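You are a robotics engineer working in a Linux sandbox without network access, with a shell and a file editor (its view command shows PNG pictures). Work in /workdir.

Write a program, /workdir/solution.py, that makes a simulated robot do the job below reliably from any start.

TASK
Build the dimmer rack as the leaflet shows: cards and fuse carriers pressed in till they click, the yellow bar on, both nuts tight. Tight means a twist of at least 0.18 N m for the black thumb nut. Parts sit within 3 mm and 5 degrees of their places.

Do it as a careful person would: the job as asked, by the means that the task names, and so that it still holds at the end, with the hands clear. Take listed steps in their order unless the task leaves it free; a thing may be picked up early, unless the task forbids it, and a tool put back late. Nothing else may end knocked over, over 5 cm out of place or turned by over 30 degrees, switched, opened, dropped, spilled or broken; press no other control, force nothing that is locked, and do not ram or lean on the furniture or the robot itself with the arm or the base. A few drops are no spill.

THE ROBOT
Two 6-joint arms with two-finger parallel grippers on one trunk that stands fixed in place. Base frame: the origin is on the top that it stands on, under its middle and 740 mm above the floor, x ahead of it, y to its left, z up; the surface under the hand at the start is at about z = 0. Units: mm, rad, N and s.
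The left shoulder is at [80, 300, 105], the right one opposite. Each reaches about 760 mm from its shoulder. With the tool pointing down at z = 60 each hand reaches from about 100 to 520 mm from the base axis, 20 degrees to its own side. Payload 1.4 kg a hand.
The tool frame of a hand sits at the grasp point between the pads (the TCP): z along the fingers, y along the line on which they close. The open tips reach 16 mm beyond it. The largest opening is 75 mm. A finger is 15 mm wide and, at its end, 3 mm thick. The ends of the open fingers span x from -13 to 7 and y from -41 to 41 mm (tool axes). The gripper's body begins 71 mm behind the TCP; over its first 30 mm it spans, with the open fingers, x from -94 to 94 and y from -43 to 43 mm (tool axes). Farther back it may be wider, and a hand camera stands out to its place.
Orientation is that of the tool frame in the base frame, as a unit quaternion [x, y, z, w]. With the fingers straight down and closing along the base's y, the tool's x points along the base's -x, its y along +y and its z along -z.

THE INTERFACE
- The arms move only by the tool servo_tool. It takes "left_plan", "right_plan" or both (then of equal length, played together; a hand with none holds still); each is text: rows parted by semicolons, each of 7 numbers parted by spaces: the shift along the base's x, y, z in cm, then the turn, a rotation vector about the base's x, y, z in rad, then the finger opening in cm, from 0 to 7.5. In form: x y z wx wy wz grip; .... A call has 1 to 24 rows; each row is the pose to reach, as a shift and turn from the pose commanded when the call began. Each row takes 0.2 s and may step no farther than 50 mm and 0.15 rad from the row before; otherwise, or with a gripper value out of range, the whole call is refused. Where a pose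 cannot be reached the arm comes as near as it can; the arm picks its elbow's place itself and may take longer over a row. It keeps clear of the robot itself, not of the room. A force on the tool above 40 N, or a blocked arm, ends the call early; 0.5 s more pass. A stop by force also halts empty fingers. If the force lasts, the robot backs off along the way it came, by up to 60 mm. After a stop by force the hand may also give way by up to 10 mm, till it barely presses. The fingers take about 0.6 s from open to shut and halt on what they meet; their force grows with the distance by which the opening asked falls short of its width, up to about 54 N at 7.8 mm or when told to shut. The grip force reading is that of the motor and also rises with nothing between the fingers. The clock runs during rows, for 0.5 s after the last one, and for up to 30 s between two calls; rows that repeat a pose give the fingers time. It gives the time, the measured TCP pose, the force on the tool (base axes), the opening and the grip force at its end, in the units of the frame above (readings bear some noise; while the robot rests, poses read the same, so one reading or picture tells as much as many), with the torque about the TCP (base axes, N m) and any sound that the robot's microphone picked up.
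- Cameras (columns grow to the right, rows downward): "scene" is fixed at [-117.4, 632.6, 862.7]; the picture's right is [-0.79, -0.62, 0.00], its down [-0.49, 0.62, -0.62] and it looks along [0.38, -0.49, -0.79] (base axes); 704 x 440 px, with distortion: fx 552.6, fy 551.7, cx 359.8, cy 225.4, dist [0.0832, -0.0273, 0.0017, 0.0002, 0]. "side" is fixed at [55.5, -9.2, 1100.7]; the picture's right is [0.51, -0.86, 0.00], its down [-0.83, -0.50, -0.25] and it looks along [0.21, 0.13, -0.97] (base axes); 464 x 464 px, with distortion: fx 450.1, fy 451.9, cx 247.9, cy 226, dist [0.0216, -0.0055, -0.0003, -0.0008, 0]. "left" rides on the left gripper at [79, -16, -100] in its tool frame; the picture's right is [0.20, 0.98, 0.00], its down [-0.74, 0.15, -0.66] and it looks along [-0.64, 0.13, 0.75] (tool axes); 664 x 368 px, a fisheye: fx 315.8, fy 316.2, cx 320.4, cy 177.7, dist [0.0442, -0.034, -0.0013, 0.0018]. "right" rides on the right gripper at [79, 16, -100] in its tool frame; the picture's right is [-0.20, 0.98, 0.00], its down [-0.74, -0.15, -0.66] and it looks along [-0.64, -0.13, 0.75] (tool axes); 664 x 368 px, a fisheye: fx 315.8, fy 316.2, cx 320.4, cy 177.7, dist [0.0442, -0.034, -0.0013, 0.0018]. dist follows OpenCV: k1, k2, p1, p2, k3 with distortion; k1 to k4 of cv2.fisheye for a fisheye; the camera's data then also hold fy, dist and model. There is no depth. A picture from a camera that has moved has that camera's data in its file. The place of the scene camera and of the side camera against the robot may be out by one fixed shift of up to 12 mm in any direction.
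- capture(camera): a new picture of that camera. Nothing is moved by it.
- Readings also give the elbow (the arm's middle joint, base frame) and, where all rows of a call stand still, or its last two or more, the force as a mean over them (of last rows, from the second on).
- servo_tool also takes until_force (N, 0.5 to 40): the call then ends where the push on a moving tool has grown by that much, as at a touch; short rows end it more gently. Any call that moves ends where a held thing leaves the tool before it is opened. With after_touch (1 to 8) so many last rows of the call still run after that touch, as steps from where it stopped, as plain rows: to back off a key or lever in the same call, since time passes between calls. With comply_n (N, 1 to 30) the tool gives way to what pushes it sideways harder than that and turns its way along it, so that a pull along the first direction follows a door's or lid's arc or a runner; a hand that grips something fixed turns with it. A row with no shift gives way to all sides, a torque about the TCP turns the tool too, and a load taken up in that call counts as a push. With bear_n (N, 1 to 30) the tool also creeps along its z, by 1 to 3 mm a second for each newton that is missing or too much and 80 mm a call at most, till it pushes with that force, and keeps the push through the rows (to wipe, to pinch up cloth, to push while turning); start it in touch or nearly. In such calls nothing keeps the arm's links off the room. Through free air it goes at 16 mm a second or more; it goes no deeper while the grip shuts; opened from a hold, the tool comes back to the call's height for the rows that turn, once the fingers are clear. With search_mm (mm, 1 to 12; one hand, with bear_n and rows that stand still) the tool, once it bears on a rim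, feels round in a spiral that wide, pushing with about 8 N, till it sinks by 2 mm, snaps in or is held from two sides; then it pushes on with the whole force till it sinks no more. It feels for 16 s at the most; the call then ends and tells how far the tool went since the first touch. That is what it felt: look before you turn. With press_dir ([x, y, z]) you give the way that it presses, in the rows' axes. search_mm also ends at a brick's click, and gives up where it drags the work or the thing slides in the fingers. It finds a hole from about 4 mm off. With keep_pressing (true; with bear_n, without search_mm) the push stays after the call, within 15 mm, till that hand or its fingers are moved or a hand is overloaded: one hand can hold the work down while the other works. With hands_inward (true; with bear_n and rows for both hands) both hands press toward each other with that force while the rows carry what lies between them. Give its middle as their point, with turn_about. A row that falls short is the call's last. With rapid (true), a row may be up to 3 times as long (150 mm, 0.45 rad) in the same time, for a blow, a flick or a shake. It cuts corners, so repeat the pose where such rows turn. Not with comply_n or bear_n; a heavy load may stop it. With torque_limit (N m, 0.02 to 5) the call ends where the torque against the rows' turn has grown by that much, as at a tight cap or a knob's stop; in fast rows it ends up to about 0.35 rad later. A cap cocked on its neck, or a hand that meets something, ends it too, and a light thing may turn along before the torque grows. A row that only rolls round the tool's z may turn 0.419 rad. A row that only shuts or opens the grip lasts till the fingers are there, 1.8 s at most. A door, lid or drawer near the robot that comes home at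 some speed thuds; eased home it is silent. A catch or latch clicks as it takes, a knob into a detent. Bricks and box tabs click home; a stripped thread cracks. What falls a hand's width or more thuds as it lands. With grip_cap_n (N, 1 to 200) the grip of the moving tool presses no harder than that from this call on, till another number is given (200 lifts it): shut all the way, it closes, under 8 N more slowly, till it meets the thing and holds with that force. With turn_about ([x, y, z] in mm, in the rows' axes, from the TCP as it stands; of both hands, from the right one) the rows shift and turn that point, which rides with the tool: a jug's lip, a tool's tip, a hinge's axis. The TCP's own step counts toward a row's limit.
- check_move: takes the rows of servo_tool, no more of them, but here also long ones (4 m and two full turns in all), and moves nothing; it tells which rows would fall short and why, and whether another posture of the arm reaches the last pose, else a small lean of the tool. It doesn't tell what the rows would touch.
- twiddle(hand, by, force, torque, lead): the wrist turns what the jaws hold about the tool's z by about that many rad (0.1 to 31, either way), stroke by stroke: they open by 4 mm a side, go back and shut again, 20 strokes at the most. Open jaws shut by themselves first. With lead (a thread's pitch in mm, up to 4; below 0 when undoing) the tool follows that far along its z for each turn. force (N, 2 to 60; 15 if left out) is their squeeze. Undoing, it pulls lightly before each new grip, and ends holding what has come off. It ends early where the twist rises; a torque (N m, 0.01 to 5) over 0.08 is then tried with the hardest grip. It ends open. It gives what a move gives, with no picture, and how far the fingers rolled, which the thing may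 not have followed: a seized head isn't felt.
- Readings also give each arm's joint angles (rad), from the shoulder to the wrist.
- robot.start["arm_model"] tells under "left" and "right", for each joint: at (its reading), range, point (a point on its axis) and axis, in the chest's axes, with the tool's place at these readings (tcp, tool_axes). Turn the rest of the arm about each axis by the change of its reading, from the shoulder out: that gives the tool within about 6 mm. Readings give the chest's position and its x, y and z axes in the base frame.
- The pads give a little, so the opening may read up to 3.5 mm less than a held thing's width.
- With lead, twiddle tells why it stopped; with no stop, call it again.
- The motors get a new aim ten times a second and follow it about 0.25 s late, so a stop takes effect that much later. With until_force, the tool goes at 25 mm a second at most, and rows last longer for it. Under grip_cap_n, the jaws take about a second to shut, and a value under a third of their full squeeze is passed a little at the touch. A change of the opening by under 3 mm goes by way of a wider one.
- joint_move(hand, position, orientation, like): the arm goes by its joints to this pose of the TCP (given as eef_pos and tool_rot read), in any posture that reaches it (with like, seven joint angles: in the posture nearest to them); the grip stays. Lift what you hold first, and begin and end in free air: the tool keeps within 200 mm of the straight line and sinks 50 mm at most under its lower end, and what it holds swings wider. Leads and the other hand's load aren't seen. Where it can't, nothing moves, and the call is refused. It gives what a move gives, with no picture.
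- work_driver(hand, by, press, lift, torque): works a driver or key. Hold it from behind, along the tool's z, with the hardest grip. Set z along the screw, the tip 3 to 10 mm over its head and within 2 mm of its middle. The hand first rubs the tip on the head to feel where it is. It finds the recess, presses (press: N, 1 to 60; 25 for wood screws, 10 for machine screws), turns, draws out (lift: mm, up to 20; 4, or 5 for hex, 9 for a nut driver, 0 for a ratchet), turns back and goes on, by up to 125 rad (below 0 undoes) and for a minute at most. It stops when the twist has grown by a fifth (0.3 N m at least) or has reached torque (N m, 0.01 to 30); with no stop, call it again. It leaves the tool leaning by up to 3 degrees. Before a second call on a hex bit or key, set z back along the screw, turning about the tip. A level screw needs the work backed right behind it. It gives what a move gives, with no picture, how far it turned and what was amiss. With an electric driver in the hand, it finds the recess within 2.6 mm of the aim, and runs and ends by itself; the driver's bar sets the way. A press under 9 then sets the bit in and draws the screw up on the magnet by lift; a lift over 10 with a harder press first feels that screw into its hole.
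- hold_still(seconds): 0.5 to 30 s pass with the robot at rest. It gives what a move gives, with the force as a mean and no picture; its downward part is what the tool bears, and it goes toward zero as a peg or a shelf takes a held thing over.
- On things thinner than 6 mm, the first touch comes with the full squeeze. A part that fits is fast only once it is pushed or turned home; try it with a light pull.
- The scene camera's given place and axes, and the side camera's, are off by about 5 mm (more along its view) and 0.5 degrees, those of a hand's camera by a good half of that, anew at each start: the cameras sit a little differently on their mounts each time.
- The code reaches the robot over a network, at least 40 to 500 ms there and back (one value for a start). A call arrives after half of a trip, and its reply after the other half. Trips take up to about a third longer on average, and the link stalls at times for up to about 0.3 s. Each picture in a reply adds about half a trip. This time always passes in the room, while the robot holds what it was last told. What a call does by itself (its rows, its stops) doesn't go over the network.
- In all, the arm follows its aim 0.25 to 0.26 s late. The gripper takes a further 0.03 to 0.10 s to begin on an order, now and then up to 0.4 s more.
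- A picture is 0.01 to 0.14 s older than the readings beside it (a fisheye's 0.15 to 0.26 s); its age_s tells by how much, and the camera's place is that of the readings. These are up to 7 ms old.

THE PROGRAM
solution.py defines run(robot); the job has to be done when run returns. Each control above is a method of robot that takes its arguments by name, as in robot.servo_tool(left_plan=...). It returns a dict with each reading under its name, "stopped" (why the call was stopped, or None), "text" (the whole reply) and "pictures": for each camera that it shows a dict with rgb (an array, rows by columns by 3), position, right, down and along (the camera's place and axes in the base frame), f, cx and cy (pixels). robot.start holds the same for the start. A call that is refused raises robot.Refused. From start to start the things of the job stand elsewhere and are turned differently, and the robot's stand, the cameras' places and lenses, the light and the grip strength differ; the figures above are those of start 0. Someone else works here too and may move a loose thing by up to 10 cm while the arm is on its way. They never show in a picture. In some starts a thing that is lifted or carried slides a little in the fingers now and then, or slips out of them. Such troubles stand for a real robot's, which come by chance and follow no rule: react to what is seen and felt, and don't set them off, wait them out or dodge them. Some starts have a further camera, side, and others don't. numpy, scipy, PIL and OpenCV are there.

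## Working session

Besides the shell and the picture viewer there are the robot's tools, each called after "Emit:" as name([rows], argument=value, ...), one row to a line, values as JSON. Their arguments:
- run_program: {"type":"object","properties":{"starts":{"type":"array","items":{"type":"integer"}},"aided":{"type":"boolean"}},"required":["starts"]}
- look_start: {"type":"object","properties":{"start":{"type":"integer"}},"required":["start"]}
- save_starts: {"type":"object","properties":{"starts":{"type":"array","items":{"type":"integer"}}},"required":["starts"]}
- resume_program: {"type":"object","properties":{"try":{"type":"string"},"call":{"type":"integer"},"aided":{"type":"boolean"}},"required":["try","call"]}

Start 0 reads:
time: 0.0
left_eef_pos: [397.8, 296.0, 115.7]
left_tool_rot: [0.0, 1.0, -0.003, -0.008]
left_force: [-0.5, 0.3, -0.2]
left_ft_torque: [0.02, 0.0, -0.01]
left_finger_gap: 75.0
left_finger_force: 0.0
left_joint angles: [0.007, 0.445, 0.0, 1.319, 1.393, 1.564, 0.007]
left_elbow: [193.9, 299.0, 343.1]
right_eef_pos: [395.8, -296.9, 121.7]
right_tool_rot: [0.002, 1.0, 0.002, -0.019]
right_force: [-0.5, 0.4, 0.3]
right_ft_torque: [0.0, 0.01, 0.01]
right_finger_gap: 75.0
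right_finger_force: 0.1
right_joint angles: [0.005, 0.463, 0.0, 1.274, 1.443, 1.567, 0.009]
right_elbow: [197.9, -299.0, 341.0]
chest position: [-0.1, 0.1, 104.8]
chest axes: [[1.0, 0.0, 0.0], [0.0, 1.0, 0.0], [0.0, 0.0, 1.0]]
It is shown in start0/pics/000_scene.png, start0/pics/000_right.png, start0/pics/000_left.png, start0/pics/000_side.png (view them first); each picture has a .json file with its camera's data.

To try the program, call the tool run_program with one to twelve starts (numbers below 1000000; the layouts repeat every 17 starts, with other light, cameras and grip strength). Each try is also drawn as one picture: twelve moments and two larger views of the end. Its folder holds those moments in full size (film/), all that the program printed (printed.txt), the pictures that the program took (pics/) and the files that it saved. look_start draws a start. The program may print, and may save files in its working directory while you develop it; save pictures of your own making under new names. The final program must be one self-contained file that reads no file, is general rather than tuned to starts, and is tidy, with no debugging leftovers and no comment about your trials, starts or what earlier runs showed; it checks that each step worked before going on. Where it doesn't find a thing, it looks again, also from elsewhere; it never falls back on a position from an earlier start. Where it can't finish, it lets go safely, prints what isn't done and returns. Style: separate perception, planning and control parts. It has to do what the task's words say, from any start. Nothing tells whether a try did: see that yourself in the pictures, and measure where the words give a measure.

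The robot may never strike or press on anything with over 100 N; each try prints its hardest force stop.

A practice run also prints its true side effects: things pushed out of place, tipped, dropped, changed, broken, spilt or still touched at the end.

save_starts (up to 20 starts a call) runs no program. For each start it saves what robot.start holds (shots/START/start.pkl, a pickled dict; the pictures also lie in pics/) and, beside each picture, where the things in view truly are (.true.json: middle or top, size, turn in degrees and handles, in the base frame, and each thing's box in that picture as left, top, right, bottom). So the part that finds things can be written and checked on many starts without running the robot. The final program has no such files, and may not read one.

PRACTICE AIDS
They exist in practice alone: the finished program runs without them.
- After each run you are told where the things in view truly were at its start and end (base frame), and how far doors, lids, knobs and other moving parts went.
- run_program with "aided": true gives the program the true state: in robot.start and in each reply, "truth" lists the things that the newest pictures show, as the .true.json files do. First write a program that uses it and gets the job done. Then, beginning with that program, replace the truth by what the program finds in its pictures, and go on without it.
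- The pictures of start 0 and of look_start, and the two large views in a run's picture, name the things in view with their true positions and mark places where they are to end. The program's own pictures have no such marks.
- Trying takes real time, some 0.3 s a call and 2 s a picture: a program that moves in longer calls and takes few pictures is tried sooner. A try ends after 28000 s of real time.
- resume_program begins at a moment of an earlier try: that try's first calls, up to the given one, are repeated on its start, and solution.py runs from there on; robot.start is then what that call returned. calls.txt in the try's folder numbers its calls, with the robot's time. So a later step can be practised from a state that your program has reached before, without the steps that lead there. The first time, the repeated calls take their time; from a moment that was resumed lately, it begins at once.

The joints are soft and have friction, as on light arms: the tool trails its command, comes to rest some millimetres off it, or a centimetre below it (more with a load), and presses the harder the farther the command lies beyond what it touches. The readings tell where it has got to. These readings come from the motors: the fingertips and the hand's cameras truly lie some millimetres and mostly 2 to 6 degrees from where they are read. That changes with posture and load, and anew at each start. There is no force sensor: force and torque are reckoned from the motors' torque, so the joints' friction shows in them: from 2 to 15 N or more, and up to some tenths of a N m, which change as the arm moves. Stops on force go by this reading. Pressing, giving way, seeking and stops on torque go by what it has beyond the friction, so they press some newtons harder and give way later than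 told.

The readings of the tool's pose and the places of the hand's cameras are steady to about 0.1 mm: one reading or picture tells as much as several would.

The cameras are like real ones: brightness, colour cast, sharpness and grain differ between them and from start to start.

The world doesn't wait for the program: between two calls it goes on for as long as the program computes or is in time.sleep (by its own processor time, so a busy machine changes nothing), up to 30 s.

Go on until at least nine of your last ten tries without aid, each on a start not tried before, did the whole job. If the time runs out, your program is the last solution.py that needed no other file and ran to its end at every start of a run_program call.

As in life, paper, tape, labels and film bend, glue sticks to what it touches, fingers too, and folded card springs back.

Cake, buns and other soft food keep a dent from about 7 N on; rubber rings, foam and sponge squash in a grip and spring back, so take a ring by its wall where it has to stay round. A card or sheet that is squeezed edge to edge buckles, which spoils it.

```bash
cd /workdir; ls -laR . | head -50; cat start0/pics/*.json; nproc; free -g; python3 -c "import cv2, scipy, numpy; print(cv2.__version__, scipy.__version__, numpy.__version__)"; python3 --version
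```

```text
.:
total 16
drwxr-xr-x  4 agent agent 4096 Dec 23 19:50 .
drwxr-xr-x 22 root  root  4096 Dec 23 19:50 ..
drwxr-xr-x  2 agent agent 4096 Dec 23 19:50 pics
drwxr-xr-x  3 agent agent 4096 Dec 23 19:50 start0

./pics:
total 8
drwxr-xr-x 2 agent agent 4096 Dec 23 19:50 .
drwxr-xr-x 4 agent agent 4096 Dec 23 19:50 ..

./start0:
total 12
drwxr-xr-x 3 agent agent 4096 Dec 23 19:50 .
drwxr-xr-x 4 agent agent 4096 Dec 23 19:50 ..
drwxr-xr-x 2 agent agent 4096 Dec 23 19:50 pics

./start0/pics:
total 1428
drwxr-xr-x 2 agent agent   4096 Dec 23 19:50 .
drwxr-xr-x 3 agent agent   4096 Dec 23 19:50 ..
-rw-r--r-- 1 agent agent    270 Jan  1  1970 000_left.json
-rw-r--r-- 1 agent agent 328353 Jan  1  1970 000_left.png
-rw-r--r-- 1 agent agent    272 Jan  1  1970 000_right.json
-rw-r--r-- 1 agent agent 291456 Jan  1  1970 000_right.png
-rw-r--r-- 1 agent agent    274 Jan  1  1970 000_scene.json
-rw-r--r-- 1 agent agent 439082 Jan  1  1970 000_scene.png
-rw-r--r-- 1 agent agent    274 Jan  1  1970 000_side.json
-rw-r--r-- 1 agent agent 367607 Jan  1  1970 000_side.png
{"position": [319.9, 281.3, 217.7], "right": [-0.2032, 0.9792, -0.0035], "down": [0.7486, 0.1577, 0.644], "along": [0.6312, 0.1283, -0.765], "f": 315.8, "cx": 320.4, "cy": 177.7, "fy": 316.2, "dist": [0.0442, -0.034, -0.0013, 0.0018], "model": "fisheye", "age_s": 0.206}{"position": [320.0, -279.8, 225.3], "right": [0.2061, 0.9786, -0.0045], "down": [0.7628, -0.1578, 0.6272], "along": [0.613, -0.1327, -0.7788], "f": 315.8, "cx": 320.4, "cy": 177.7, "fy": 316.2, "dist": [0.0442, -0.034, -0.0013, 0.0018], "model": "fisheye", "age_s": 0.16}{"position": [-117.4, 632.6, 862.7], "right": [-0.7862, -0.618, 0.0], "down": [-0.4856, 0.6177, -0.6185], "along": [0.3823, -0.4863, -0.7858], "f": 552.6, "cx": 359.8, "cy": 225.4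, "fy": 551.7, "dist": [0.0832, -0.0273, 0.0017, 0.0002, 0], "model": "radial", "age_s": 0.077}{"position": [55.5, -9.2, 1100.7], "right": [0.5114, -0.8593, 0.0], "down": [-0.8323, -0.4954, -0.2487], "along": [0.2137, 0.1272, -0.9686], "f": 450.1, "cx": 247.9, "cy": 226.0, "fy": 451.9, "dist": [0.0216, -0.0055, -0.0003, -0.0008, 0], "model": "radial", "age_s": 0.092}2
               total        used        free      shared  buff/cache   available
Mem:               3           0           3           0           0           3
Swap:              0           0           0
4.12.0 1.16.1 2.3.5
Python 3.13.15
```

View /workdir/start0/pics/000_scene.png

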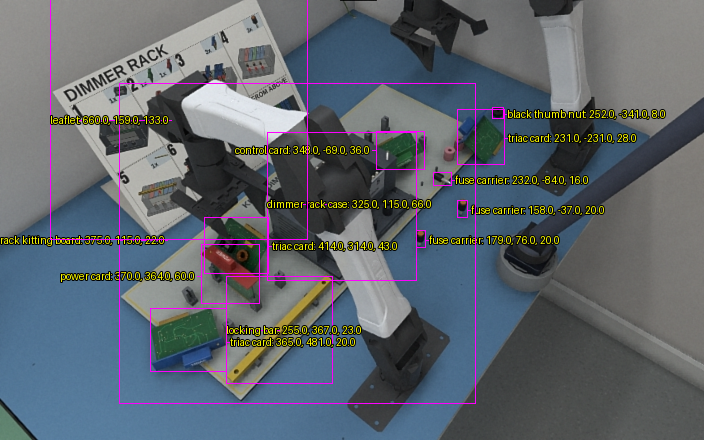

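View /workdir/start0/pics/000_right.png

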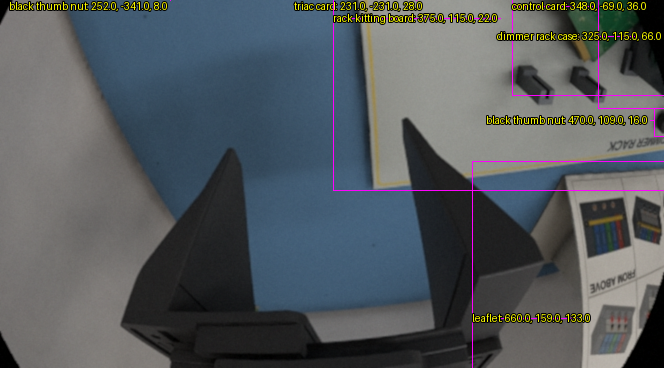

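View /workdir/start0/pics/000_left.png

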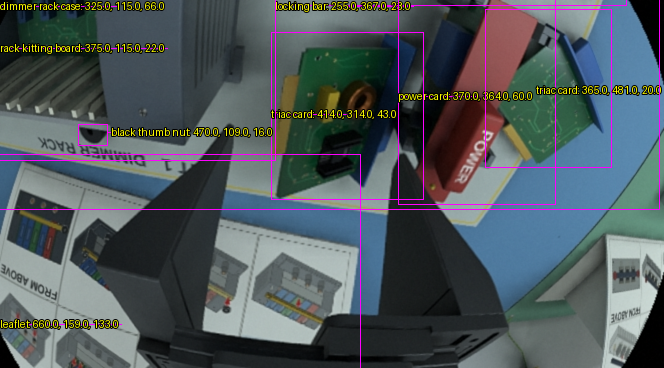

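View /workdir/start0/pics/000_side.png

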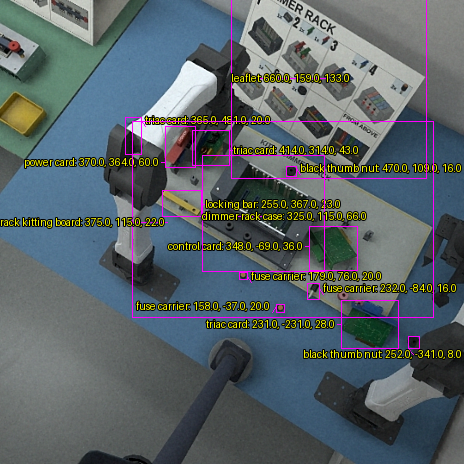

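Emit:
save_starts(starts=[0,1,2,3,4,5,6,7,8,9,10,11,12,13,14,15,16])

```text
shots/0: start.pkl, pics/000_scene.true.json, pics/000_right.true.json, pics/000_left.true.json, pics/000_side.true.json
shots/1: start.pkl, pics/000_scene.true.json, pics/000_right.true.json, pics/000_left.true.json, pics/000_side.true.json
shots/2: start.pkl, pics/000_scene.true.json, pics/000_right.true.json, pics/000_left.true.json, pics/000_side.true.json
shots/3: start.pkl, pics/000_scene.true.json, pics/000_right.true.json, pics/000_left.true.json, pics/000_side.true.json
shots/4: start.pkl, pics/000_scene.true.json, pics/000_right.true.json, pics/000_left.true.json, pics/000_side.true.json
shots/5: start.pkl, pics/000_scene.true.json, pics/000_right.true.json, pics/000_left.true.json, pics/000_side.true.json
shots/6: start.pkl, pics/000_scene.true.json, pics/000_right.true.json, pics/000_left.true.json, pics/000_side.true.json
shots/7: start.pkl, pics/000_scene.true.json, pics/000_right.true.json, pics/000_left.true.json, pics/000_side.true.json
shots/8: start.pkl, pics/000_scene.true.json, pics/000_right.true.json, pics/000_left.true.json, pics/000_side.true.json
shots/9: start.pkl, pics/000_scene.true.json, pics/000_right.true.json, pics/000_left.true.json, pics/000_side.true.json
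shots/10: start.pkl, pics/000_scene.true.json, pics/000_right.true.json, pics/000_left.true.json, pics/000_side.true.json
shots/11: start.pkl, pics/000_scene.true.json, pics/000_right.true.json, pics/000_left.true.json, pics/000_side.true.json
shots/12: start.pkl, pics/000_scene.true.json, pics/000_right.true.json, pics/000_left.true.json, pics/000_side.true.json
shots/13: start.pkl, pics/000_scene.true.json, pics/000_right.true.json, pics/000_left.true.json, pics/000_side.true.json
shots/14: start.pkl, pics/000_scene.true.json, pics/000_right.true.json, pics/000_left.true.json, pics/000_side.true.json
shots/15: start.pkl, pics/000_scene.true.json, pics/000_right.true.json, pics/000_left.true.json, pics/000_side.true.json
shots/16: start.pkl, pics/000_scene.true.json, pics/000_right.true.json, pics/000_left.true.json, pics/000_side.true.json
```

```bash
cd /workdir; ls -R shots/0; cat shots/0/pics/000_side.true.json; python3 -c "
import pickle
d=pickle.load(open('shots/0/start.pkl','rb'))
for k,v in d.items():
    if k=='pictures':
        for c,p in v.items(): print(c,{a:(b if a!='rgb' else b.shape) for a,b in p.items()})
    else: print(k,v)
"; pip list 2>/dev/null; which gcc g++ cc clang
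```

```text
shots/0:
pics
start.pkl

shots/0/pics:
000_left.json
000_left.png
000_left.true.json
000_right.json
000_right.png
000_right.true.json
000_scene.json
000_scene.png
000_scene.true.json
000_side.json
000_side.png
000_side.true.json
{"time_s": 0.0, "things": [{"name": "locking bar", "centre": [255.0, 367.0, 23.0], "size": [236.0, 14.0, 10.0], "yaw": -90.0, "tilt": 0, "foot_top_z": [18.0, 28.0], "box": [162, 190, 201, 216]}, {"name": "power card", "centre": [370.0, 364.0, 60.0], "size": [26.0, 112.0, 100.0], "yaw": -90.0, "tilt": 2, "foot_top_z": [10.0, 111.0], "box": [165, 126, 195, 167]}, {"name": "triac card", "centre": [365.0, 481.0, 20.0], "size": [26.0, 112.0, 100.0], "yaw": 151.0, "tilt": 87, "foot_top_z": [4.0, 35.0], "box": [125, 117, 141, 154]}, {"name": "control card", "centre": [348.0, -69.0, 36.0], "size": [26.0, 112.0, 100.0], "yaw": -154.0, "tilt": 79, "foot_top_z": [-7.0, 79.0], "box": [309, 226, 357, 270]}, {"name": "triac card", "centre": [231.0, -231.0, 28.0], "size": [26.0, 112.0, 100.0], "yaw": 7.0, "tilt": 57, "foot_top_z": [-11.0, 66.0], "box": [341, 300, 398, 348]}, {"name": "triac card", "centre": [414.0, 314.0, 43.0], "size": [26.0, 112.0, 100.0], "yaw": 90.0, "tilt": 127, "foot_top_z": [2.0, 85.0], "box": [192, 130, 229, 165]}, {"name": "fuse carrier", "centre": [179.0, 76.0, 20.0], "size": [16.0, 16.0, 40.0], "yaw": 116.0, "tilt": 0, "foot_top_z": [0.0, 40.0], "box": [239, 272, 247, 279]}, {"name": "fuse carrier", "centre": [158.0, -37.0, 20.0], "size": [16.0, 16.0, 40.0], "yaw": 29.0, "tilt": 0, "foot_top_z": [0.0, 40.0], "box": [276, 304, 284, 312]}, {"name": "fuse carrier", "centre": [232.0, -84.0, 16.0], "size": [16.0, 16.0, 40.0], "yaw": 90.0, "tilt": 90, "foot_top_z": [4.0, 27.0], "box": [307, 283, 319, 299]}, {"name": "black thumb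 nut", "centre": [252.0, -341.0, 8.0], "size": [26.0, 26.0, 15.0], "yaw": -17.0, "tilt": 0, "foot_top_z": [0.0, 15.0], "box": [408, 336, 419, 348]}, {"name": "black thumb nut", "centre": [470.0, 109.0, 16.0], "size": [26.0, 26.0, 15.0], "yaw": 91.0, "tilt": 0, "foot_top_z": [8.0, 23.0], "box": [286, 166, 296, 176]}, {"name": "dimmer rack case", "centre": [325.0, 115.0, 66.0], "size": [240.0, 164.0, 115.0], "yaw": -90.0, "tilt": 0, "foot_top_z": [8.0, 123.0], "box": [202, 155, 324, 271]}, {"name": "rack kitting board", "centre": [375.0, 115.0, 22.0], "size": [760.0, 300.0, 44.0], "yaw": -90.0, "tilt": 0, "foot_top_z": [0.0, 44.0], "box": [132, 121, 433, 317]}, {"name": "leaflet", "centre": [660.0, 159.0, 133.0], "size": [420.0, 193.0, 265.0], "yaw": -96.0, "tilt": 0, "foot_top_z": [0.0, 265.0], "box": [231, -24, 426, 178]}]}stopped None
text time: 0.0
left_eef_pos: [397.8, 296.0, 115.7]
left_tool_rot: [0.0, 1.0, -0.003, -0.008]
left_force: [-0.5, 0.3, -0.2]
left_ft_torque: [0.02, 0.0, -0.01]
left_finger_gap: 75.0
left_finger_force: 0.0
left_joint angles: [0.007, 0.445, 0.0, 1.319, 1.393, 1.564, 0.007]
left_elbow: [193.9, 299.0, 343.1]
right_eef_pos: [395.8, -296.9, 121.7]
right_tool_rot: [0.002, 1.0, 0.002, -0.019]
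right_force: [-0.5, 0.4, 0.3]
right_ft_torque: [0.0, 0.01, 0.01]
right_finger_gap: 75.0
right_finger_force: 0.1
right_joint angles: [0.005, 0.463, 0.0, 1.274, 1.443, 1.567, 0.009]
right_elbow: [197.9, -299.0, 341.0]
chest position: [-0.1, 0.1, 104.8]
chest axes: [[1.0, 0.0, 0.0], [0.0, 1.0, 0.0], [0.0, 0.0, 1.0]]
time 0.0
left_eef_pos [397.8, 296.0, 115.7]
left_tool_rot [0.0, 1.0, -0.003, -0.008]
left_force [-0.5, 0.3, -0.2]
left_ft_torque [0.02, 0.0, -0.01]
left_finger_gap 75.0
left_finger_force 0.0
left_joint angles [0.007, 0.445, 0.0, 1.319, 1.393, 1.564, 0.007]
left_elbow [193.9, 299.0, 343.1]
right_eef_pos [395.8, -296.9, 121.7]
right_tool_rot [0.002, 1.0, 0.002, -0.019]
right_force [-0.5, 0.4, 0.3]
right_ft_torque [0.0, 0.01, 0.01]
right_finger_gap 75.0
right_finger_force 0.1
right_joint angles [0.005, 0.463, 0.0, 1.274, 1.443, 1.567, 0.009]
right_elbow [197.9, -299.0, 341.0]
chest position [-0.1, 0.1, 104.8]
chest axes [[1.0, 0.0, 0.0], [0.0, 1.0, 0.0], [0.0, 0.0, 1.0]]
scene {'position': array([-117.4,  632.6,  862.7]), 'right': array([-0.7862, -0.618 ,  0.    ]), 'down': array([-0.4856,  0.6177, -0.6185]), 'along': array([ 0.3823, -0.4863, -0.7858]), 'f': 552.6, 'cx': 359.8, 'cy': 225.4, 'fy': 551.7, 'dist': array([ 0.0832, -0.0273,  0.0017,  0.0002,  0.    ]), 'model': 'radial', 'age_s': 0.077, 'rgb': (440, 704, 3)}
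right {'position': array([ 320. , -279.8,  225.3]), 'right': array([ 0.2061,  0.9786, -0.0045]), 'down': array([ 0.7628, -0.1578,  0.6272]), 'along': array([ 0.613 , -0.1327, -0.7788]), 'f': 315.8, 'cx': 320.4, 'cy': 177.7, 'fy': 316.2, 'dist': array([ 0.0442, -0.034 , -0.0013,  0.0018]), 'model': 'fisheye', 'age_s': 0.16, 'rgb': (368, 664, 3)}
left {'position': array([319.9, 281.3, 217.7]), 'right': array([-0.2032,  0.9792, -0.0035]), 'down': array([0.7486, 0.1577, 0.644 ]), 'along': array([ 0.6312,  0.1283, -0.765 ]), 'f': 315.8, 'cx': 320.4, 'cy': 177.7, 'fy': 316.2, 'dist': array([ 0.0442, -0.034 , -0.0013,  0.0018]), 'model': 'fisheye', 'age_s': 0.206, 'rgb': (368, 664, 3)}
side {'position': array([  55.5,   -9.2, 1100.7]), 'right': array([ 0.5114, -0.8593,  0.    ]), 'down': array([-0.8323, -0.4954, -0.2487]), 'along': array([ 0.2137,  0.1272, -0.9686]), 'f': 450.1, 'cx': 247.9, 'cy': 226.0, 'fy': 451.9, 'dist': array([ 0.0216, -0.0055, -0.0003, -0.0008,  0.    ]), 'model': 'radial', 'age_s': 0.092, 'rgb': (464, 464, 3)}
arm_model {'left': {'at': [0.00768, 0.44454, 0.0, 1.31877, 1.39347, 1.56451, 0.00768], 'range': [[-2.58309, 3.01942], [-1.53589, 2.05949], [0.0, 0.0], [0.03491, 3.05433], [-1.53589, 1.53589], [0.03491, 3.10669], [-2.05949, 2.05949]], 'point': [[60.0, 300.0, -40.9], [80.0, 299.8, 0.0], [80.0, 299.8, 0.0], [193.5, 299.0, 238.4], [445.5, 297.0, 250.4], [483.9, 296.8, 175.8], [443.8, 296.8, 141.1]], 'axis': [[0.0, 0.0, -1.0], [0.0077, 1.0, 0.0], [0.0, 0.0, 0.0], [0.0077, 1.0, 0.0], [0.0077, 1.0, 0.0], [0.9999, -0.0077, -0.0153], [0.0154, 0.0062, 0.9999]], 'slides': [False, False, False, False, False, False, False], 'tcp': [397.8, 296.0, 10.8], 'tool_axes': [[-0.9999, 0.0, 0.0154], [-0.0001, 1.0, -0.0062], [-0.0154, -0.0062, -0.9999]]}, 'right': {'at':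 [0.00593, 0.46181, 0.0, 1.27409, 1.44409, 1.56661, 0.00908], 'range': [[-2.58309, 3.01942], [-1.53589, 2.05949], [0.0, 0.0], [0.03491, 3.05433], [-1.53589, 1.53589], [0.03491, 3.10669], [-2.05949, 2.05949]], 'point': [[60.0, -300.0, -40.9], [80.0, -299.9, 0.0], [80.0, -299.9, 0.0], [197.6, -299.2, 236.4], [449.2, -297.6, 255.3], [485.8, -297.4, 179.8], [445.0, -297.5, 146.0]], 'axis': [[0.0, 0.0, 1.0], [-0.006, 1.0, 0.0], [0.0, 0.0, 0.0], [-0.006, 1.0, 0.0], [-0.006, 1.0, 0.0], [-0.9992, -0.006, 0.0385], [-0.0385, 0.0039, -0.9993]], 'slides': [False, False, False, False, False, False, False], 'tcp': [395.9, -296.9, 16.8], 'tool_axes': [[-0.9993, 0.0031, 0.0385], [0.0032, 1.0, 0.0038], [-0.0385, 0.0039, -0.9993]]}}which: no gcc in (/usr/local/sbin:/usr/local/bin:/usr/sbin:/usr/bin:/sbin:/bin)
which: no g++ in (/usr/local/sbin:/usr/local/bin:/usr/sbin:/usr/bin:/sbin:/bin)
which: no cc in (/usr/local/sbin:/usr/local/bin:/usr/sbin:/usr/bin:/sbin:/bin)
which: no clang in (/usr/local/sbin:/usr/local/bin:/usr/sbin:/usr/bin:/sbin:/bin)
```

```bash
cd /workdir; python3 -m pip list 2>/dev/null; python3 -c "
import pkgutil
print([m.name for m in pkgutil.iter_modules() if 'site-packages' in str(m.module_finder)])"; python3 -c "
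import json,glob
for s in range(17):
    T={}
    for f in glob.glob(f'shots/{s}/pics/*.true.json'):
        for t in json.load(open(f))['things']:
            T[(t['name'],tuple(t['centre']))]=t
    print('== start',s)
    for k in sorted(T):
        t=T[k]; print('  ',t['name'],t['centre'],t['size'],t['yaw'],t['tilt'],t['foot_top_z'],{a:b for a,b in t.items() if a not in('name','centre','size','yaw','tilt','foot_top_z','box')} or '')
" > /tmp/all.txt; head -110 /tmp/all.txt
```

```text
['OpenGL', 'PIL', 'absl', 'etils', 'fsspec', 'glfw', 'importlib_resources', 'mujoco', 'numpy', 'scipy', 'typing_extensions', 'zipp']
== start 0
   black thumb nut [252.0, -341.0, 8.0] [26.0, 26.0, 15.0] -17.0 0 [0.0, 15.0] 
   black thumb nut [470.0, 109.0, 16.0] [26.0, 26.0, 15.0] 91.0 0 [8.0, 23.0] 
   control card [348.0, -69.0, 36.0] [26.0, 112.0, 100.0] -154.0 79 [-7.0, 79.0] 
   dimmer rack case [325.0, 115.0, 66.0] [240.0, 164.0, 115.0] -90.0 0 [8.0, 123.0] 
   fuse carrier [158.0, -37.0, 20.0] [16.0, 16.0, 40.0] 29.0 0 [0.0, 40.0] 
   fuse carrier [179.0, 76.0, 20.0] [16.0, 16.0, 40.0] 116.0 0 [0.0, 40.0] 
   fuse carrier [232.0, -84.0, 16.0] [16.0, 16.0, 40.0] 90.0 90 [4.0, 27.0] 
   leaflet [660.0, 159.0, 133.0] [420.0, 193.0, 265.0] -96.0 0 [0.0, 265.0] 
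   locking bar [255.0, 367.0, 23.0] [236.0, 14.0, 10.0] -90.0 0 [18.0, 28.0] 
   power card [370.0, 364.0, 60.0] [26.0, 112.0, 100.0] -90.0 2 [10.0, 111.0] 
   rack kitting board [375.0, 115.0, 22.0] [760.0, 300.0, 44.0] -90.0 0 [0.0, 44.0] 
   triac card [231.0, -231.0, 28.0] [26.0, 112.0, 100.0] 7.0 57 [-11.0, 66.0] 
   triac card [365.0, 481.0, 20.0] [26.0, 112.0, 100.0] 151.0 87 [4.0, 35.0] 
   triac card [414.0, 314.0, 43.0] [26.0, 112.0, 100.0] 90.0 127 [2.0, 85.0] 
== start 1
   black thumb nut [270.0, -630.0, 8.0] [26.0, 26.0, 15.0] 45.0 0 [0.0, 15.0] 
   black thumb nut [316.0, -487.0, 16.0] [26.0, 26.0, 15.0] -99.0 0 [8.0, 23.0] 
   burnt module [375.0, 670.0, 59.0] [28.0, 42.0, 28.0] -90.0 0 [45.0, 73.0] 
   clamp bar [375.0, 670.0, 70.0] [224.0, 16.0, 10.0] -90.0 0 [65.0, 75.0] 
   control card [441.0, -430.0, 58.0] [26.0, 112.0, 100.0] 81.0 4 [7.0, 109.0] 
   fuse carrier [209.0, -357.0, 8.0] [16.0, 16.0, 40.0] 21.0 90 [-3.0, 19.0] 
   fuse carrier [211.0, -570.0, 20.0] [16.0, 16.0, 40.0] 124.0 0 [0.0, 40.0] 
   fuse carrier [288.0, -583.0, 20.0] [16.0, 16.0, 40.0] 171.0 0 [0.0, 40.0] 
   heater controller block [375.0, 670.0, 43.0] [230.0, 100.0, 85.0] -90.0 0 [0.0, 85.0] 
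   locking bar [255.0, 67.0, 23.0] [236.0, 14.0, 10.0] -90.0 0 [18.0, 28.0] 
   power card [461.0, -130.0, 20.0] [26.0, 112.0, 100.0] -157.0 89 [6.0, 34.0] 
   red thumb nut [375.0, 572.0, 83.0] [26.0, 26.0, 15.0] -90.0 0 [75.0, 90.0] 
   scrap tray [245.0, 495.0, 13.0] [100.0, 85.0, 25.0] -92.0 0 [0.0, 25.0] 
   triac card [189.0, -405.0, 16.0] [26.0, 112.0, 100.0] 29.0 84 [-8.0, 39.0] 
   triac card [210.0, -143.0, 30.0] [26.0, 112.0, 100.0] -9.0 54 [-10.0, 70.0] 
   triac card [306.0, 122.0, 52.0] [26.0, 112.0, 100.0] 104.0 65 [-5.0, 110.0] 
== start 2
   black thumb nut [287.0, -139.0, 16.0] [26.0, 26.0, 15.0] 27.0 0 [8.0, 23.0] 
   black thumb nut [454.0, 105.0, 16.0] [26.0, 26.0, 15.0] -25.0 0 [8.0, 23.0] 
   control card [207.0, -129.0, 18.0] [26.0, 112.0, 100.0] 16.0 74 [-14.0, 50.0] 
   dimmer rack case [325.0, 15.0, 66.0] [240.0, 164.0, 115.0] -90.0 0 [8.0, 123.0] 
   fuse carrier [285.0, -377.0, 20.0] [16.0, 16.0, 40.0] 73.0 0 [0.0, 40.0] 
   fuse carrier [290.0, -426.0, 20.0] [16.0, 16.0, 40.0] 15.0 0 [0.0, 40.0] 
   fuse carrier [341.0, -385.0, 20.0] [16.0, 16.0, 40.0] -118.0 0 [0.0, 40.0] 
   leaflet [668.0, 88.0, 133.0] [420.0, 193.0, 265.0] -86.0 0 [0.0, 265.0] 
   locking bar [255.0, 267.0, 23.0] [236.0, 14.0, 10.0] -90.0 0 [18.0, 28.0] 
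   power card [216.0, 77.0, 31.0] [26.0, 112.0, 100.0] -22.0 53 [-10.0, 71.0] 
   rack kitting board [375.0, 15.0, 22.0] [760.0, 300.0, 44.0] -90.0 0 [0.0, 44.0] 
   scrap tray [245.0, 695.0, 13.0] [100.0, 85.0, 25.0] -92.0 0 [0.0, 25.0] 
   triac card [407.0, 346.0, 37.0] [26.0, 112.0, 100.0] -85.0 77 [-9.0, 83.0] 
   triac card [472.0, -183.0, 20.0] [26.0, 112.0, 100.0] -164.0 87 [4.0, 35.0] 
   triac card [516.0, 230.0, 19.0] [26.0, 112.0, 100.0] 129.0 91 [3.0, 35.0] 
== start 3
   black thumb nut [400.0, -275.0, 16.0] [26.0, 26.0, 15.0] -163.0 0 [8.0, 23.0] 
   black thumb nut [441.0, -9.0, 16.0] [26.0, 26.0, 15.0] 58.0 0 [8.0, 23.0] 
   control card [162.0, -250.0, 9.0] [26.0, 112.0, 100.0] -178.0 81 [-12.0, 29.0] 
   dimmer rack case [325.0, 65.0, 66.0] [240.0, 164.0, 115.0] -90.0 0 [8.0, 123.0] 
   fuse carrier [221.0, -346.0, 20.0] [16.0, 16.0, 40.0] 154.0 0 [0.0, 40.0] 
   fuse carrier [282.0, -173.0, 28.0] [16.0, 16.0, 40.0] 132.0 0 [8.0, 48.0] 
   fuse carrier [333.0, -256.0, 28.0] [16.0, 16.0, 40.0] -136.0 0 [8.0, 48.0] 
   leaflet [656.0, 150.0, 133.0] [420.0, 193.0, 265.0] -93.0 0 [0.0, 265.0] 
   locking bar [255.0, 318.0, 23.0] [236.0, 14.0, 10.0] -89.0 0 [18.0, 28.0] 
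   power card [198.0, 279.0, 24.0] [26.0, 112.0, 100.0] 134.0 63 [-14.0, 62.0] 
   rack kitting board [375.0, 65.0, 22.0] [760.0, 300.0, 44.0] -90.0 0 [0.0, 44.0] 
   triac card [208.0, 182.0, 25.0] [26.0, 112.0, 100.0] -31.0 79 [-15.0, 65.0] 
   triac card [412.0, 428.0, 30.0] [26.0, 112.0, 100.0] -90.0 88 [-2.0, 61.0] 
   triac card [456.0, -98.0, 38.0] [26.0, 112.0, 100.0] -80.0 119 [-2.0, 78.0] 
== start 4
   black thumb nut [183.0, -59.0, 8.0] [26.0, 26.0, 15.0] 43.0 0 [0.0, 15.0] 
   black thumb nut [358.0, -299.0, 16.0] [26.0, 26.0, 15.0] -55.0 0 [8.0, 23.0] 
   control card [244.0, -359.0, 28.0] [26.0, 112.0, 100.0] 42.0 57 [-11.0, 66.0] 
   dimmer rack case [325.0, 15.0, 66.0] [240.0, 164.0, 115.0] -90.0 0 [8.0, 123.0] 
   fuse carrier [148.0, -286.0, 8.0] [16.0, 16.0, 40.0] -113.0 90 [-2.0, 18.0] 
   fuse carrier [195.0, -214.0, 20.0] [16.0, 16.0, 40.0] 90.0 0 [0.0, 40.0] 
   fuse carrier [473.0, -68.0, 28.0] [16.0, 16.0, 40.0] 173.0 0 [8.0, 48.0] 
   leaflet [652.0, -45.0, 133.0] [420.0, 193.0, 265.0] -93.0 0 [0.0, 265.0] 
   locking bar [255.0, 267.0, 23.0] [236.0, 14.0, 10.0] -90.0 0 [18.0, 28.0] 
   power card [143.0, 151.0, 12.0] [26.0, 112.0, 100.0] 152.0 89 [-2.0, 26.0] 
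   rack kitting board [375.0, 15.0, 22.0] [760.0, 300.0, 44.0] -90.0 0 [0.0, 44.0] 
   scrap tray [245.0, 695.0, 13.0] [100.0, 85.0, 25.0] -92.0 0 [0.0, 25.0] 
   triac card [320.0, -158.0, 39.0] [26.0, 112.0, 100.0] -93.0 121 [2.0, 76.0] 
   triac card [373.0, 364.0, 20.0] [26.0, 112.0, 100.0] 145.0 88 [6.0, 35.0] 
   triac card [452.0, 337.0, 34.0] [26.0, 112.0, 100.0] -1.0 79 [-7.0, 75.0] 
== start 5
   black thumb nut [376.0, -214.0, 16.0] [26.0, 26.0, 15.0] -10.0 0 [8.0, 23.0] 
   black thumb nut [437.0, -190.0, 16.0] [26.0, 26.0, 15.0] -26.0 0 [8.0, 23.0] 
   control card [419.0, -65.0, 44.0] [26.0, 112.0, 100.0] -100.0 128 [2.0, 85.0] 
   dimmer rack case [325.0, 115.0, 66.0] [240.0, 164.0, 115.0] -90.0 0 [8.0, 123.0] 
   fuse carrier [195.0, -277.0, 20.0] [16.0, 16.0, 40.0] -143.0 0 [0.0, 40.0] 
   fuse carrier [214.0, 71.0, 20.0] [16.0, 16.0, 40.0] -80.0 0 [0.0, 40.0] 
   fuse carrier [352.0, -33.0, 16.0] [16.0, 16.0, 40.0] -132.0 90 [8.0, 24.0] 
   leaflet [661.0, 44.0, 133.0] [420.0, 193.0, 265.0] -86.0 0 [0.0, 265.0] 
   locking bar [255.0, 367.0, 23.0] [236.0, 14.0, 10.0] -90.0 0 [18.0, 28.0] 
   power card [377.0, 400.0, 35.0] [26.0, 112.0, 100.0] -99.0 70 [-7.0, 77.0] 
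   rack kitting board [375.0, 115.0, 22.0] [760.0, 300.0, 44.0] -90.0 0 [0.0, 44.0] 
   triac card [175.0, -78.0, 15.0] [26.0, 112.0, 100.0] 46.0 85 [-7.0, 36.0] 
   triac card [344.0, 473.0, 20.0] [26.0, 112.0, 100.0] -82.0 87 [4.0, 35.0] 
   triac card [370.0, 304.0, 60.0] [26.0, 112.0, 100.0] -90.0 2 [10.0, 111.0] 
== start 6
   black thumb nut [218.0, -242.0, 11.0] [26.0, 26.0, 15.0] 179.0 48 [-3.0, 26.0] 
   black thumb nut [307.0, -372.0, 11.0] [26.0, 26.0, 15.0] -168.0 52 [-6.0, 29.0] 
   control card [129.0, -75.0, 9.0] [26.0, 112.0, 100.0] -122.0 81 [-12.0, 29.0] 
   dimmer rack case [325.0, 15.0, 66.0] [240.0, 164.0, 115.0] -90.0 0 [8.0, 123.0] 
   fuse carrier [171.0, -239.0, 20.0] [16.0, 16.0, 40.0] -4.0 0 [0.0, 40.0] 
   fuse carrier [310.0, -260.0, 28.0] [16.0, 16.0, 40.0] 104.0 0 [8.0, 48.0] 
   fuse carrier [439.0, -124.0, 28.0] [16.0, 16.0, 40.0] 177.0 0 [8.0, 48.0] 
   leaflet [654.0, 33.0, 133.0] [420.0, 193.0, 265.0] -94.0 0 [0.0, 265.0] 
   locking bar [255.0, 267.0, 23.0] [236.0, 14.0, 10.0] -90.0 0 [18.0, 28.0] 
   power card [512.0, 242.0, 22.0] [26.0, 112.0, 100.0] 173.0 108 [-6.0, 50.0] 
   rack kitting board [375.0, 15.0, 22.0] [760.0, 300.0, 44.0] -90.0 0 [0.0, 44.0] 
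   scrap tray [245.0, 695.0, 13.0] [100.0, 85.0, 25.0] -92.0 0 [0.0, 25.0] 
   triac card [274.0, -180.0, 58.0] [26.0, 112.0, 100.0] -74.0 5 [7.0, 109.0] 
   triac card [356.0, 319.0, 47.0] [26.0, 112.0, 100.0] 117.0 43 [-2.0, 95.0] 
   triac card [438.0, 342.0, 38.0] [26.0, 112.0, 100.0] -153.0 54 [-2.0, 78.0] 
```

```bash
cd /workdir; mkdir -p tmp; cat > tmp/mont.py <<'E'
import pickle,cv2,numpy as np,sys
def load(s): return pickle.load(open(f'/workdir/shots/{s}/start.pkl','rb'))
for g,ss in enumerate([range(0,6),range(6,12),range(12,17)]):
    ims=[]
    for s in ss:
        d=load(s); im=d['scene']['rgb'][...,::-1].copy()
        cv2.putText(im,str(s),(10,30),0,1,(0,0,255),2)
        ims.append(im)
    while len(ims)<6: ims.append(np.zeros_like(ims[0]))
    ims=[cv2.resize(i,(704,440)) for i in ims]
    cv2.imwrite(f'tmp/m{g}.png',np.vstack([np.hstack(ims[i:i+2]) for i in (0,2,4)]))
E
python3 tmp/mont.py
```

```text
Traceback (most recent call last):
  File "/workdir/tmp/mont.py", line 6, in <module>
    d=load(s); im=d['scene']['rgb'][...,::-1].copy()
                  ~^^^^^^^^^
KeyError: 'scene'
```

```bash
cd /workdir; sed -i "s/d\['scene'\]/d['pictures']['scene']/" tmp/mont.py; python3 tmp/mont.py; python3 -c "
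import pickle
for s in range(17):
    d=pickle.load(open(f'shots/{s}/start.pkl','rb'))
    print(s)
    for k,p in d['pictures'].items():
        print('    ',k,p['rgb'].shape,p['position'],p['along'],p['f'],p['cx'],p['cy'],p['dist'])
"
```

```text
0
     scene (440, 704, 3) [-117.4  632.6  862.7] [ 0.3823 -0.4863 -0.7858] 552.6 359.8 225.4 [ 0.0832 -0.0273  0.0017  0.0002  0.    ]
     right (368, 664, 3) [ 320.  -279.8  225.3] [ 0.613  -0.1327 -0.7788] 315.8 320.4 177.7 [ 0.0442 -0.034  -0.0013  0.0018]
     left (368, 664, 3) [319.9 281.3 217.7] [ 0.6312  0.1283 -0.765 ] 315.8 320.4 177.7 [ 0.0442 -0.034  -0.0013  0.0018]
     side (464, 464, 3) [  55.5   -9.2 1100.7] [ 0.2137  0.1272 -0.9686] 450.1 247.9 226.0 [ 0.0216 -0.0055 -0.0003 -0.0008  0.    ]
1
     scene (440, 704, 3) [ 53.5 404.6 915.1] [ 0.1739 -0.5813 -0.7949] 567.4 359.8 225.4 [ 0.0832 -0.0273  0.0017  0.0002  0.    ]
     right (368, 664, 3) [ 109.2 -610.1  219.4] [ 0.642  -0.1472 -0.7525] 315.8 320.4 177.7 [ 0.0442 -0.034  -0.0013  0.0018]
     left (368, 664, 3) [320.9 281.7 214.8] [ 0.6323  0.1311 -0.7636] 315.8 320.4 177.7 [ 0.0442 -0.034  -0.0013  0.0018]
     side (464, 464, 3) [-199.9 -587.6  914.6] [ 0.4217  0.3793 -0.8236] 463.2 247.9 226.0 [ 0.0216 -0.0055 -0.0003 -0.0008  0.    ]
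2
     scene (440, 704, 3) [-68.6 638.8 710.6] [ 0.3505 -0.6748 -0.6494] 456.4 359.8 225.4 [ 0.0832 -0.0273  0.0017  0.0002  0.    ]
     right (368, 664, 3) [ 323.1 -282.7  227. ] [ 0.622  -0.1315 -0.7719] 315.8 320.4 177.7 [ 0.0442 -0.034  -0.0013  0.0018]
     left (368, 664, 3) [320.6 279.3 226.1] [ 0.6317  0.1265 -0.7649] 315.8 320.4 177.7 [ 0.0442 -0.034  -0.0013  0.0018]
     side (464, 464, 3) [  90.   109.7 1072.4] [ 0.1268 -0.1538 -0.9799] 384.9 247.9 226.0 [ 0.0216 -0.0055 -0.0003 -0.0008  0.    ]
3
     scene (440, 704, 3) [ 196.8  165.6 1128.8] [ 0.0366 -0.0983 -0.9945] 409.3 359.8 225.4 [ 0.0832 -0.0273  0.0017  0.0002  0.    ]
     right (368, 664, 3) [ 320.4 -280.   223.5] [ 0.6203 -0.1292 -0.7736] 315.8 320.4 177.7 [ 0.0442 -0.034  -0.0013  0.0018]
     left (368, 664, 3) [319.6 280.9 215.8] [ 0.6275  0.1293 -0.7678] 315.8 320.4 177.7 [ 0.0442 -0.034  -0.0013  0.0018]
     side (464, 464, 3) [-320.5 1145.8  574.6] [ 0.4905 -0.7994 -0.3469] 651.6 247.9 226.0 [ 0.0216 -0.0055 -0.0003 -0.0008  0.    ]
4
     scene (440, 704, 3) [-437.3  771.2  913.1] [ 0.529  -0.5875 -0.6124] 590.0 359.8 225.4 [ 0.0832 -0.0273  0.0017  0.0002  0.    ]
     right (368, 664, 3) [ 323.9 -281.7  222. ] [ 0.6173 -0.1303 -0.7758] 315.8 320.4 177.7 [ 0.0442 -0.034  -0.0013  0.0018]
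     left (368, 664, 3) [321.  279.7 214.9] [ 0.6263  0.1303 -0.7687] 315.8 320.4 177.7 [ 0.0442 -0.034  -0.0013  0.0018]
     side (464, 464, 3) [ 110.3  -38.3 1093. ] [ 0.1205  0.1113 -0.9865] 411.1 247.9 226.0 [ 0.0216 -0.0055 -0.0003 -0.0008  0.    ]
5
     scene (440, 704, 3) [667.8 464.7 910.1] [-0.4323 -0.3391 -0.8356] 529.3 359.8 225.4 [ 0.0832 -0.0273  0.0017  0.0002  0.    ]
     right (368, 664, 3) [ 322.  -278.1  224.2] [ 0.6152 -0.1348 -0.7767] 315.8 320.4 177.7 [ 0.0442 -0.034  -0.0013  0.0018]
     left (368, 664, 3) [319.7 282.3 217.6] [ 0.6255  0.1296 -0.7695] 315.8 320.4 177.7 [ 0.0442 -0.034  -0.0013  0.0018]
     side (464, 464, 3) [ 163.2 -135.1 1043.2] [ 0.1426  0.2801 -0.9493] 412.6 247.9 226.0 [ 0.0216 -0.0055 -0.0003 -0.0008  0.    ]
6
     scene (440, 704, 3) [-135.1  573.9  718.5] [ 0.4562 -0.5862 -0.6696] 511.1 359.8 225.4 [ 0.0832 -0.0273  0.0017  0.0002  0.    ]
     right (368, 664, 3) [ 323.7 -281.6  221.7] [ 0.6223 -0.1272 -0.7725] 315.8 320.4 177.7 [ 0.0442 -0.034  -0.0013  0.0018]
     left (368, 664, 3) [320.5 279.3 214.6] [ 0.6251  0.1309 -0.7695] 315.8 320.4 177.7 [ 0.0442 -0.034  -0.0013  0.0018]
     side (464, 464, 3) [ 119.6   87.3 1054.3] [ 0.1227 -0.1014 -0.9872] 431.2 247.9 226.0 [ 0.0216 -0.0055 -0.0003 -0.0008  0.    ]
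7
     scene (440, 704, 3) [-161.6 -366.4  818.7] [ 0.4322  0.5185 -0.7378] 590.0 359.8 225.4 [ 0.0832 -0.0273  0.0017  0.0002  0.    ]
     right (368, 664, 3) [ 322.2 -279.4  221.9] [ 0.619  -0.1305 -0.7745] 315.8 320.4 177.7 [ 0.0442 -0.034  -0.0013  0.0018]
     left (368, 664, 3) [311.1 204.9 229.4] [ 0.6276  0.134  -0.7669] 315.8 320.4 177.7 [ 0.0442 -0.034  -0.0013  0.0018]
     side (464, 464, 3) [-622.7  947.5 1269.7] [ 0.5399 -0.5095 -0.67  ] 651.6 247.9 226.0 [ 0.0216 -0.0055 -0.0003 -0.0008  0.    ]
8
     scene (440, 704, 3) [556.8 555.7 955.3] [-0.386  -0.4099 -0.8264] 444.4 359.8 225.4 [ 0.0832 -0.0273  0.0017  0.0002  0.    ]
     right (368, 664, 3) [ 322.7 -279.1  221.6] [ 0.6211 -0.1365 -0.7718] 315.8 320.4 177.7 [ 0.0442 -0.034  -0.0013  0.0018]
     left (368, 664, 3) [321.2 281.  213.3] [ 0.6334  0.1307 -0.7627] 315.8 320.4 177.7 [ 0.0442 -0.034  -0.0013  0.0018]
     side (464, 464, 3) [ -80.9 -305.7  954.5] [ 0.2563  0.4074 -0.8765] 424.5 247.9 226.0 [ 0.0216 -0.0055 -0.0003 -0.0008  0.    ]
9
     scene (440, 704, 3) [-167.9  742.3  988.8] [ 0.3297 -0.6381 -0.6958] 590.0 359.8 225.4 [ 0.0832 -0.0273  0.0017  0.0002  0.    ]
     right (368, 664, 3) [ 320.6 -283.8  229.4] [ 0.6237 -0.1145 -0.7733] 315.8 320.4 177.7 [ 0.0442 -0.034  -0.0013  0.0018]
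     left (368, 664, 3) [319.4 280.5 223.7] [ 0.626   0.1286 -0.7691] 315.8 320.4 177.7 [ 0.0442 -0.034  -0.0013  0.0018]
     side (464, 464, 3) [466.3 570.1 762.5] [-0.2277 -0.6687 -0.7078] 480.5 247.9 226.0 [ 0.0216 -0.0055 -0.0003 -0.0008  0.    ]
10
     scene (440, 704, 3) [159.5 748.5 856.7] [ 0.1078 -0.6425 -0.7587] 441.8 359.8 225.4 [ 0.0832 -0.0273  0.0017  0.0002  0.    ]
     right (368, 664, 3) [ 321.9 -279.8  221.8] [ 0.6189 -0.1309 -0.7745] 315.8 320.4 177.7 [ 0.0442 -0.034  -0.0013  0.0018]
     left (368, 664, 3) [321.  281.1 209.8] [ 0.634   0.1268 -0.7629] 315.8 320.4 177.7 [ 0.0442 -0.034  -0.0013  0.0018]
     side (464, 464, 3) [ -86.1   51.7 1474.9] [ 0.2494 -0.0556 -0.9668] 532.4 247.9 226.0 [ 0.0216 -0.0055 -0.0003 -0.0008  0.    ]
11
     scene (440, 704, 3) [-234.1  390.6  805.8] [ 0.4374 -0.5725 -0.6935] 470.7 359.8 225.4 [ 0.0832 -0.0273  0.0017  0.0002  0.    ]
     right (368, 664, 3) [ 319.4 -281.1  226.1] [ 0.6285 -0.1277 -0.7672] 315.8 320.4 177.7 [ 0.0442 -0.034  -0.0013  0.0018]
     left (368, 664, 3) [321.3 280.4 217.5] [ 0.6299  0.1279 -0.7661] 315.8 320.4 177.7 [ 0.0442 -0.034  -0.0013  0.0018]
     side (464, 464, 3) [ 629.5 -600.1  973.1] [-0.4062  0.3228 -0.8549] 397.2 247.9 226.0 [ 0.0216 -0.0055 -0.0003 -0.0008  0.    ]
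12
     scene (440, 704, 3) [ 173.   855.7 1230.5] [ 0.0793 -0.5678 -0.8194] 558.9 359.8 225.4 [ 0.0832 -0.0273  0.0017  0.0002  0.    ]
     right (368, 664, 3) [ 322.8 -279.3  221.5] [ 0.6215 -0.1278 -0.7729] 315.8 320.4 177.7 [ 0.0442 -0.034  -0.0013  0.0018]
     left (368, 664, 3) [318.2 281.3 245.9] [ 0.613   0.13   -0.7793] 315.8 320.4 177.7 [ 0.0442 -0.034  -0.0013  0.0018]
     side (464, 464, 3) [ -26.2 -325.2 1437.5] [ 0.1534  0.198  -0.9681] 611.9 247.9 226.0 [ 0.0216 -0.0055 -0.0003 -0.0008  0.    ]
13
     scene (440, 704, 3) [-501.2  711.7  930.3] [ 0.5223 -0.6058 -0.6002] 590.0 359.8 225.4 [ 0.0832 -0.0273  0.0017  0.0002  0.    ]
     right (368, 664, 3) [ 324.1 -276.3  220.2] [ 0.6229 -0.1185 -0.7733] 315.8 320.4 177.7 [ 0.0442 -0.034  -0.0013  0.0018]
     left (368, 664, 3) [321.4 281.3 212.5] [ 0.6293  0.1301 -0.7662] 315.8 320.4 177.7 [ 0.0442 -0.034  -0.0013  0.0018]
     side (464, 464, 3) [672.7 915.7 930. ] [-0.3135 -0.7194 -0.6199] 651.6 247.9 226.0 [ 0.0216 -0.0055 -0.0003 -0.0008  0.    ]
14
     scene (440, 704, 3) [-224.4  402.2  926.6] [ 0.4051 -0.4428 -0.7999] 579.3 359.8 225.4 [ 0.0832 -0.0273  0.0017  0.0002  0.    ]
     right (368, 664, 3) [ 321.9 -280.5  226.4] [ 0.6345 -0.1262 -0.7625] 315.8 320.4 177.7 [ 0.0442 -0.034  -0.0013  0.0018]
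     left (368, 664, 3) [320.7 280.1 221.2] [ 0.6241  0.1302 -0.7705] 315.8 320.4 177.7 [ 0.0442 -0.034  -0.0013  0.0018]
     side (464, 464, 3) [-555.4  740.2 1508.6] [ 0.4295 -0.4492 -0.7835] 651.6 247.9 226.0 [ 0.0216 -0.0055 -0.0003 -0.0008  0.    ]
15
     scene (440, 704, 3) [ 26.7 499.7 981.4] [ 0.177  -0.4634 -0.8683] 479.9 359.8 225.4 [ 0.0832 -0.0273  0.0017  0.0002  0.    ]
     right (368, 664, 3) [ 323.4 -279.1  221.9] [ 0.6191 -0.1309 -0.7743] 315.8 320.4 177.7 [ 0.0442 -0.034  -0.0013  0.0018]
     left (368, 664, 3) [321.  281.1 214.6] [ 0.627   0.1269 -0.7686] 315.8 320.4 177.7 [ 0.0442 -0.034  -0.0013  0.0018]
     side (464, 464, 3) [-482.6  691.3 1580.8] [ 0.4335 -0.3955 -0.8097] 651.6 247.9 226.0 [ 0.0216 -0.0055 -0.0003 -0.0008  0.    ]
16
     scene (440, 704, 3) [-269.2  614.4 1176.8] [ 0.4219 -0.4148 -0.8062] 590.0 359.8 225.4 [ 0.0832 -0.0273  0.0017  0.0002  0.    ]
     right (368, 664, 3) [ 323.4 -279.8  222.1] [ 0.6161 -0.1308 -0.7768] 315.8 320.4 177.7 [ 0.0442 -0.034  -0.0013  0.0018]
     left (368, 664, 3) [321.3 281.1 214. ] [ 0.6263  0.1282 -0.7689] 315.8 320.4 177.7 [ 0.0442 -0.034  -0.0013  0.0018]
     side (464, 464, 3) [-225.5 -385.8  794.8] [ 0.4782  0.4729 -0.74  ] 481.5 247.9 226.0 [ 0.0216 -0.0055 -0.0003 -0.0008  0.    ]
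```

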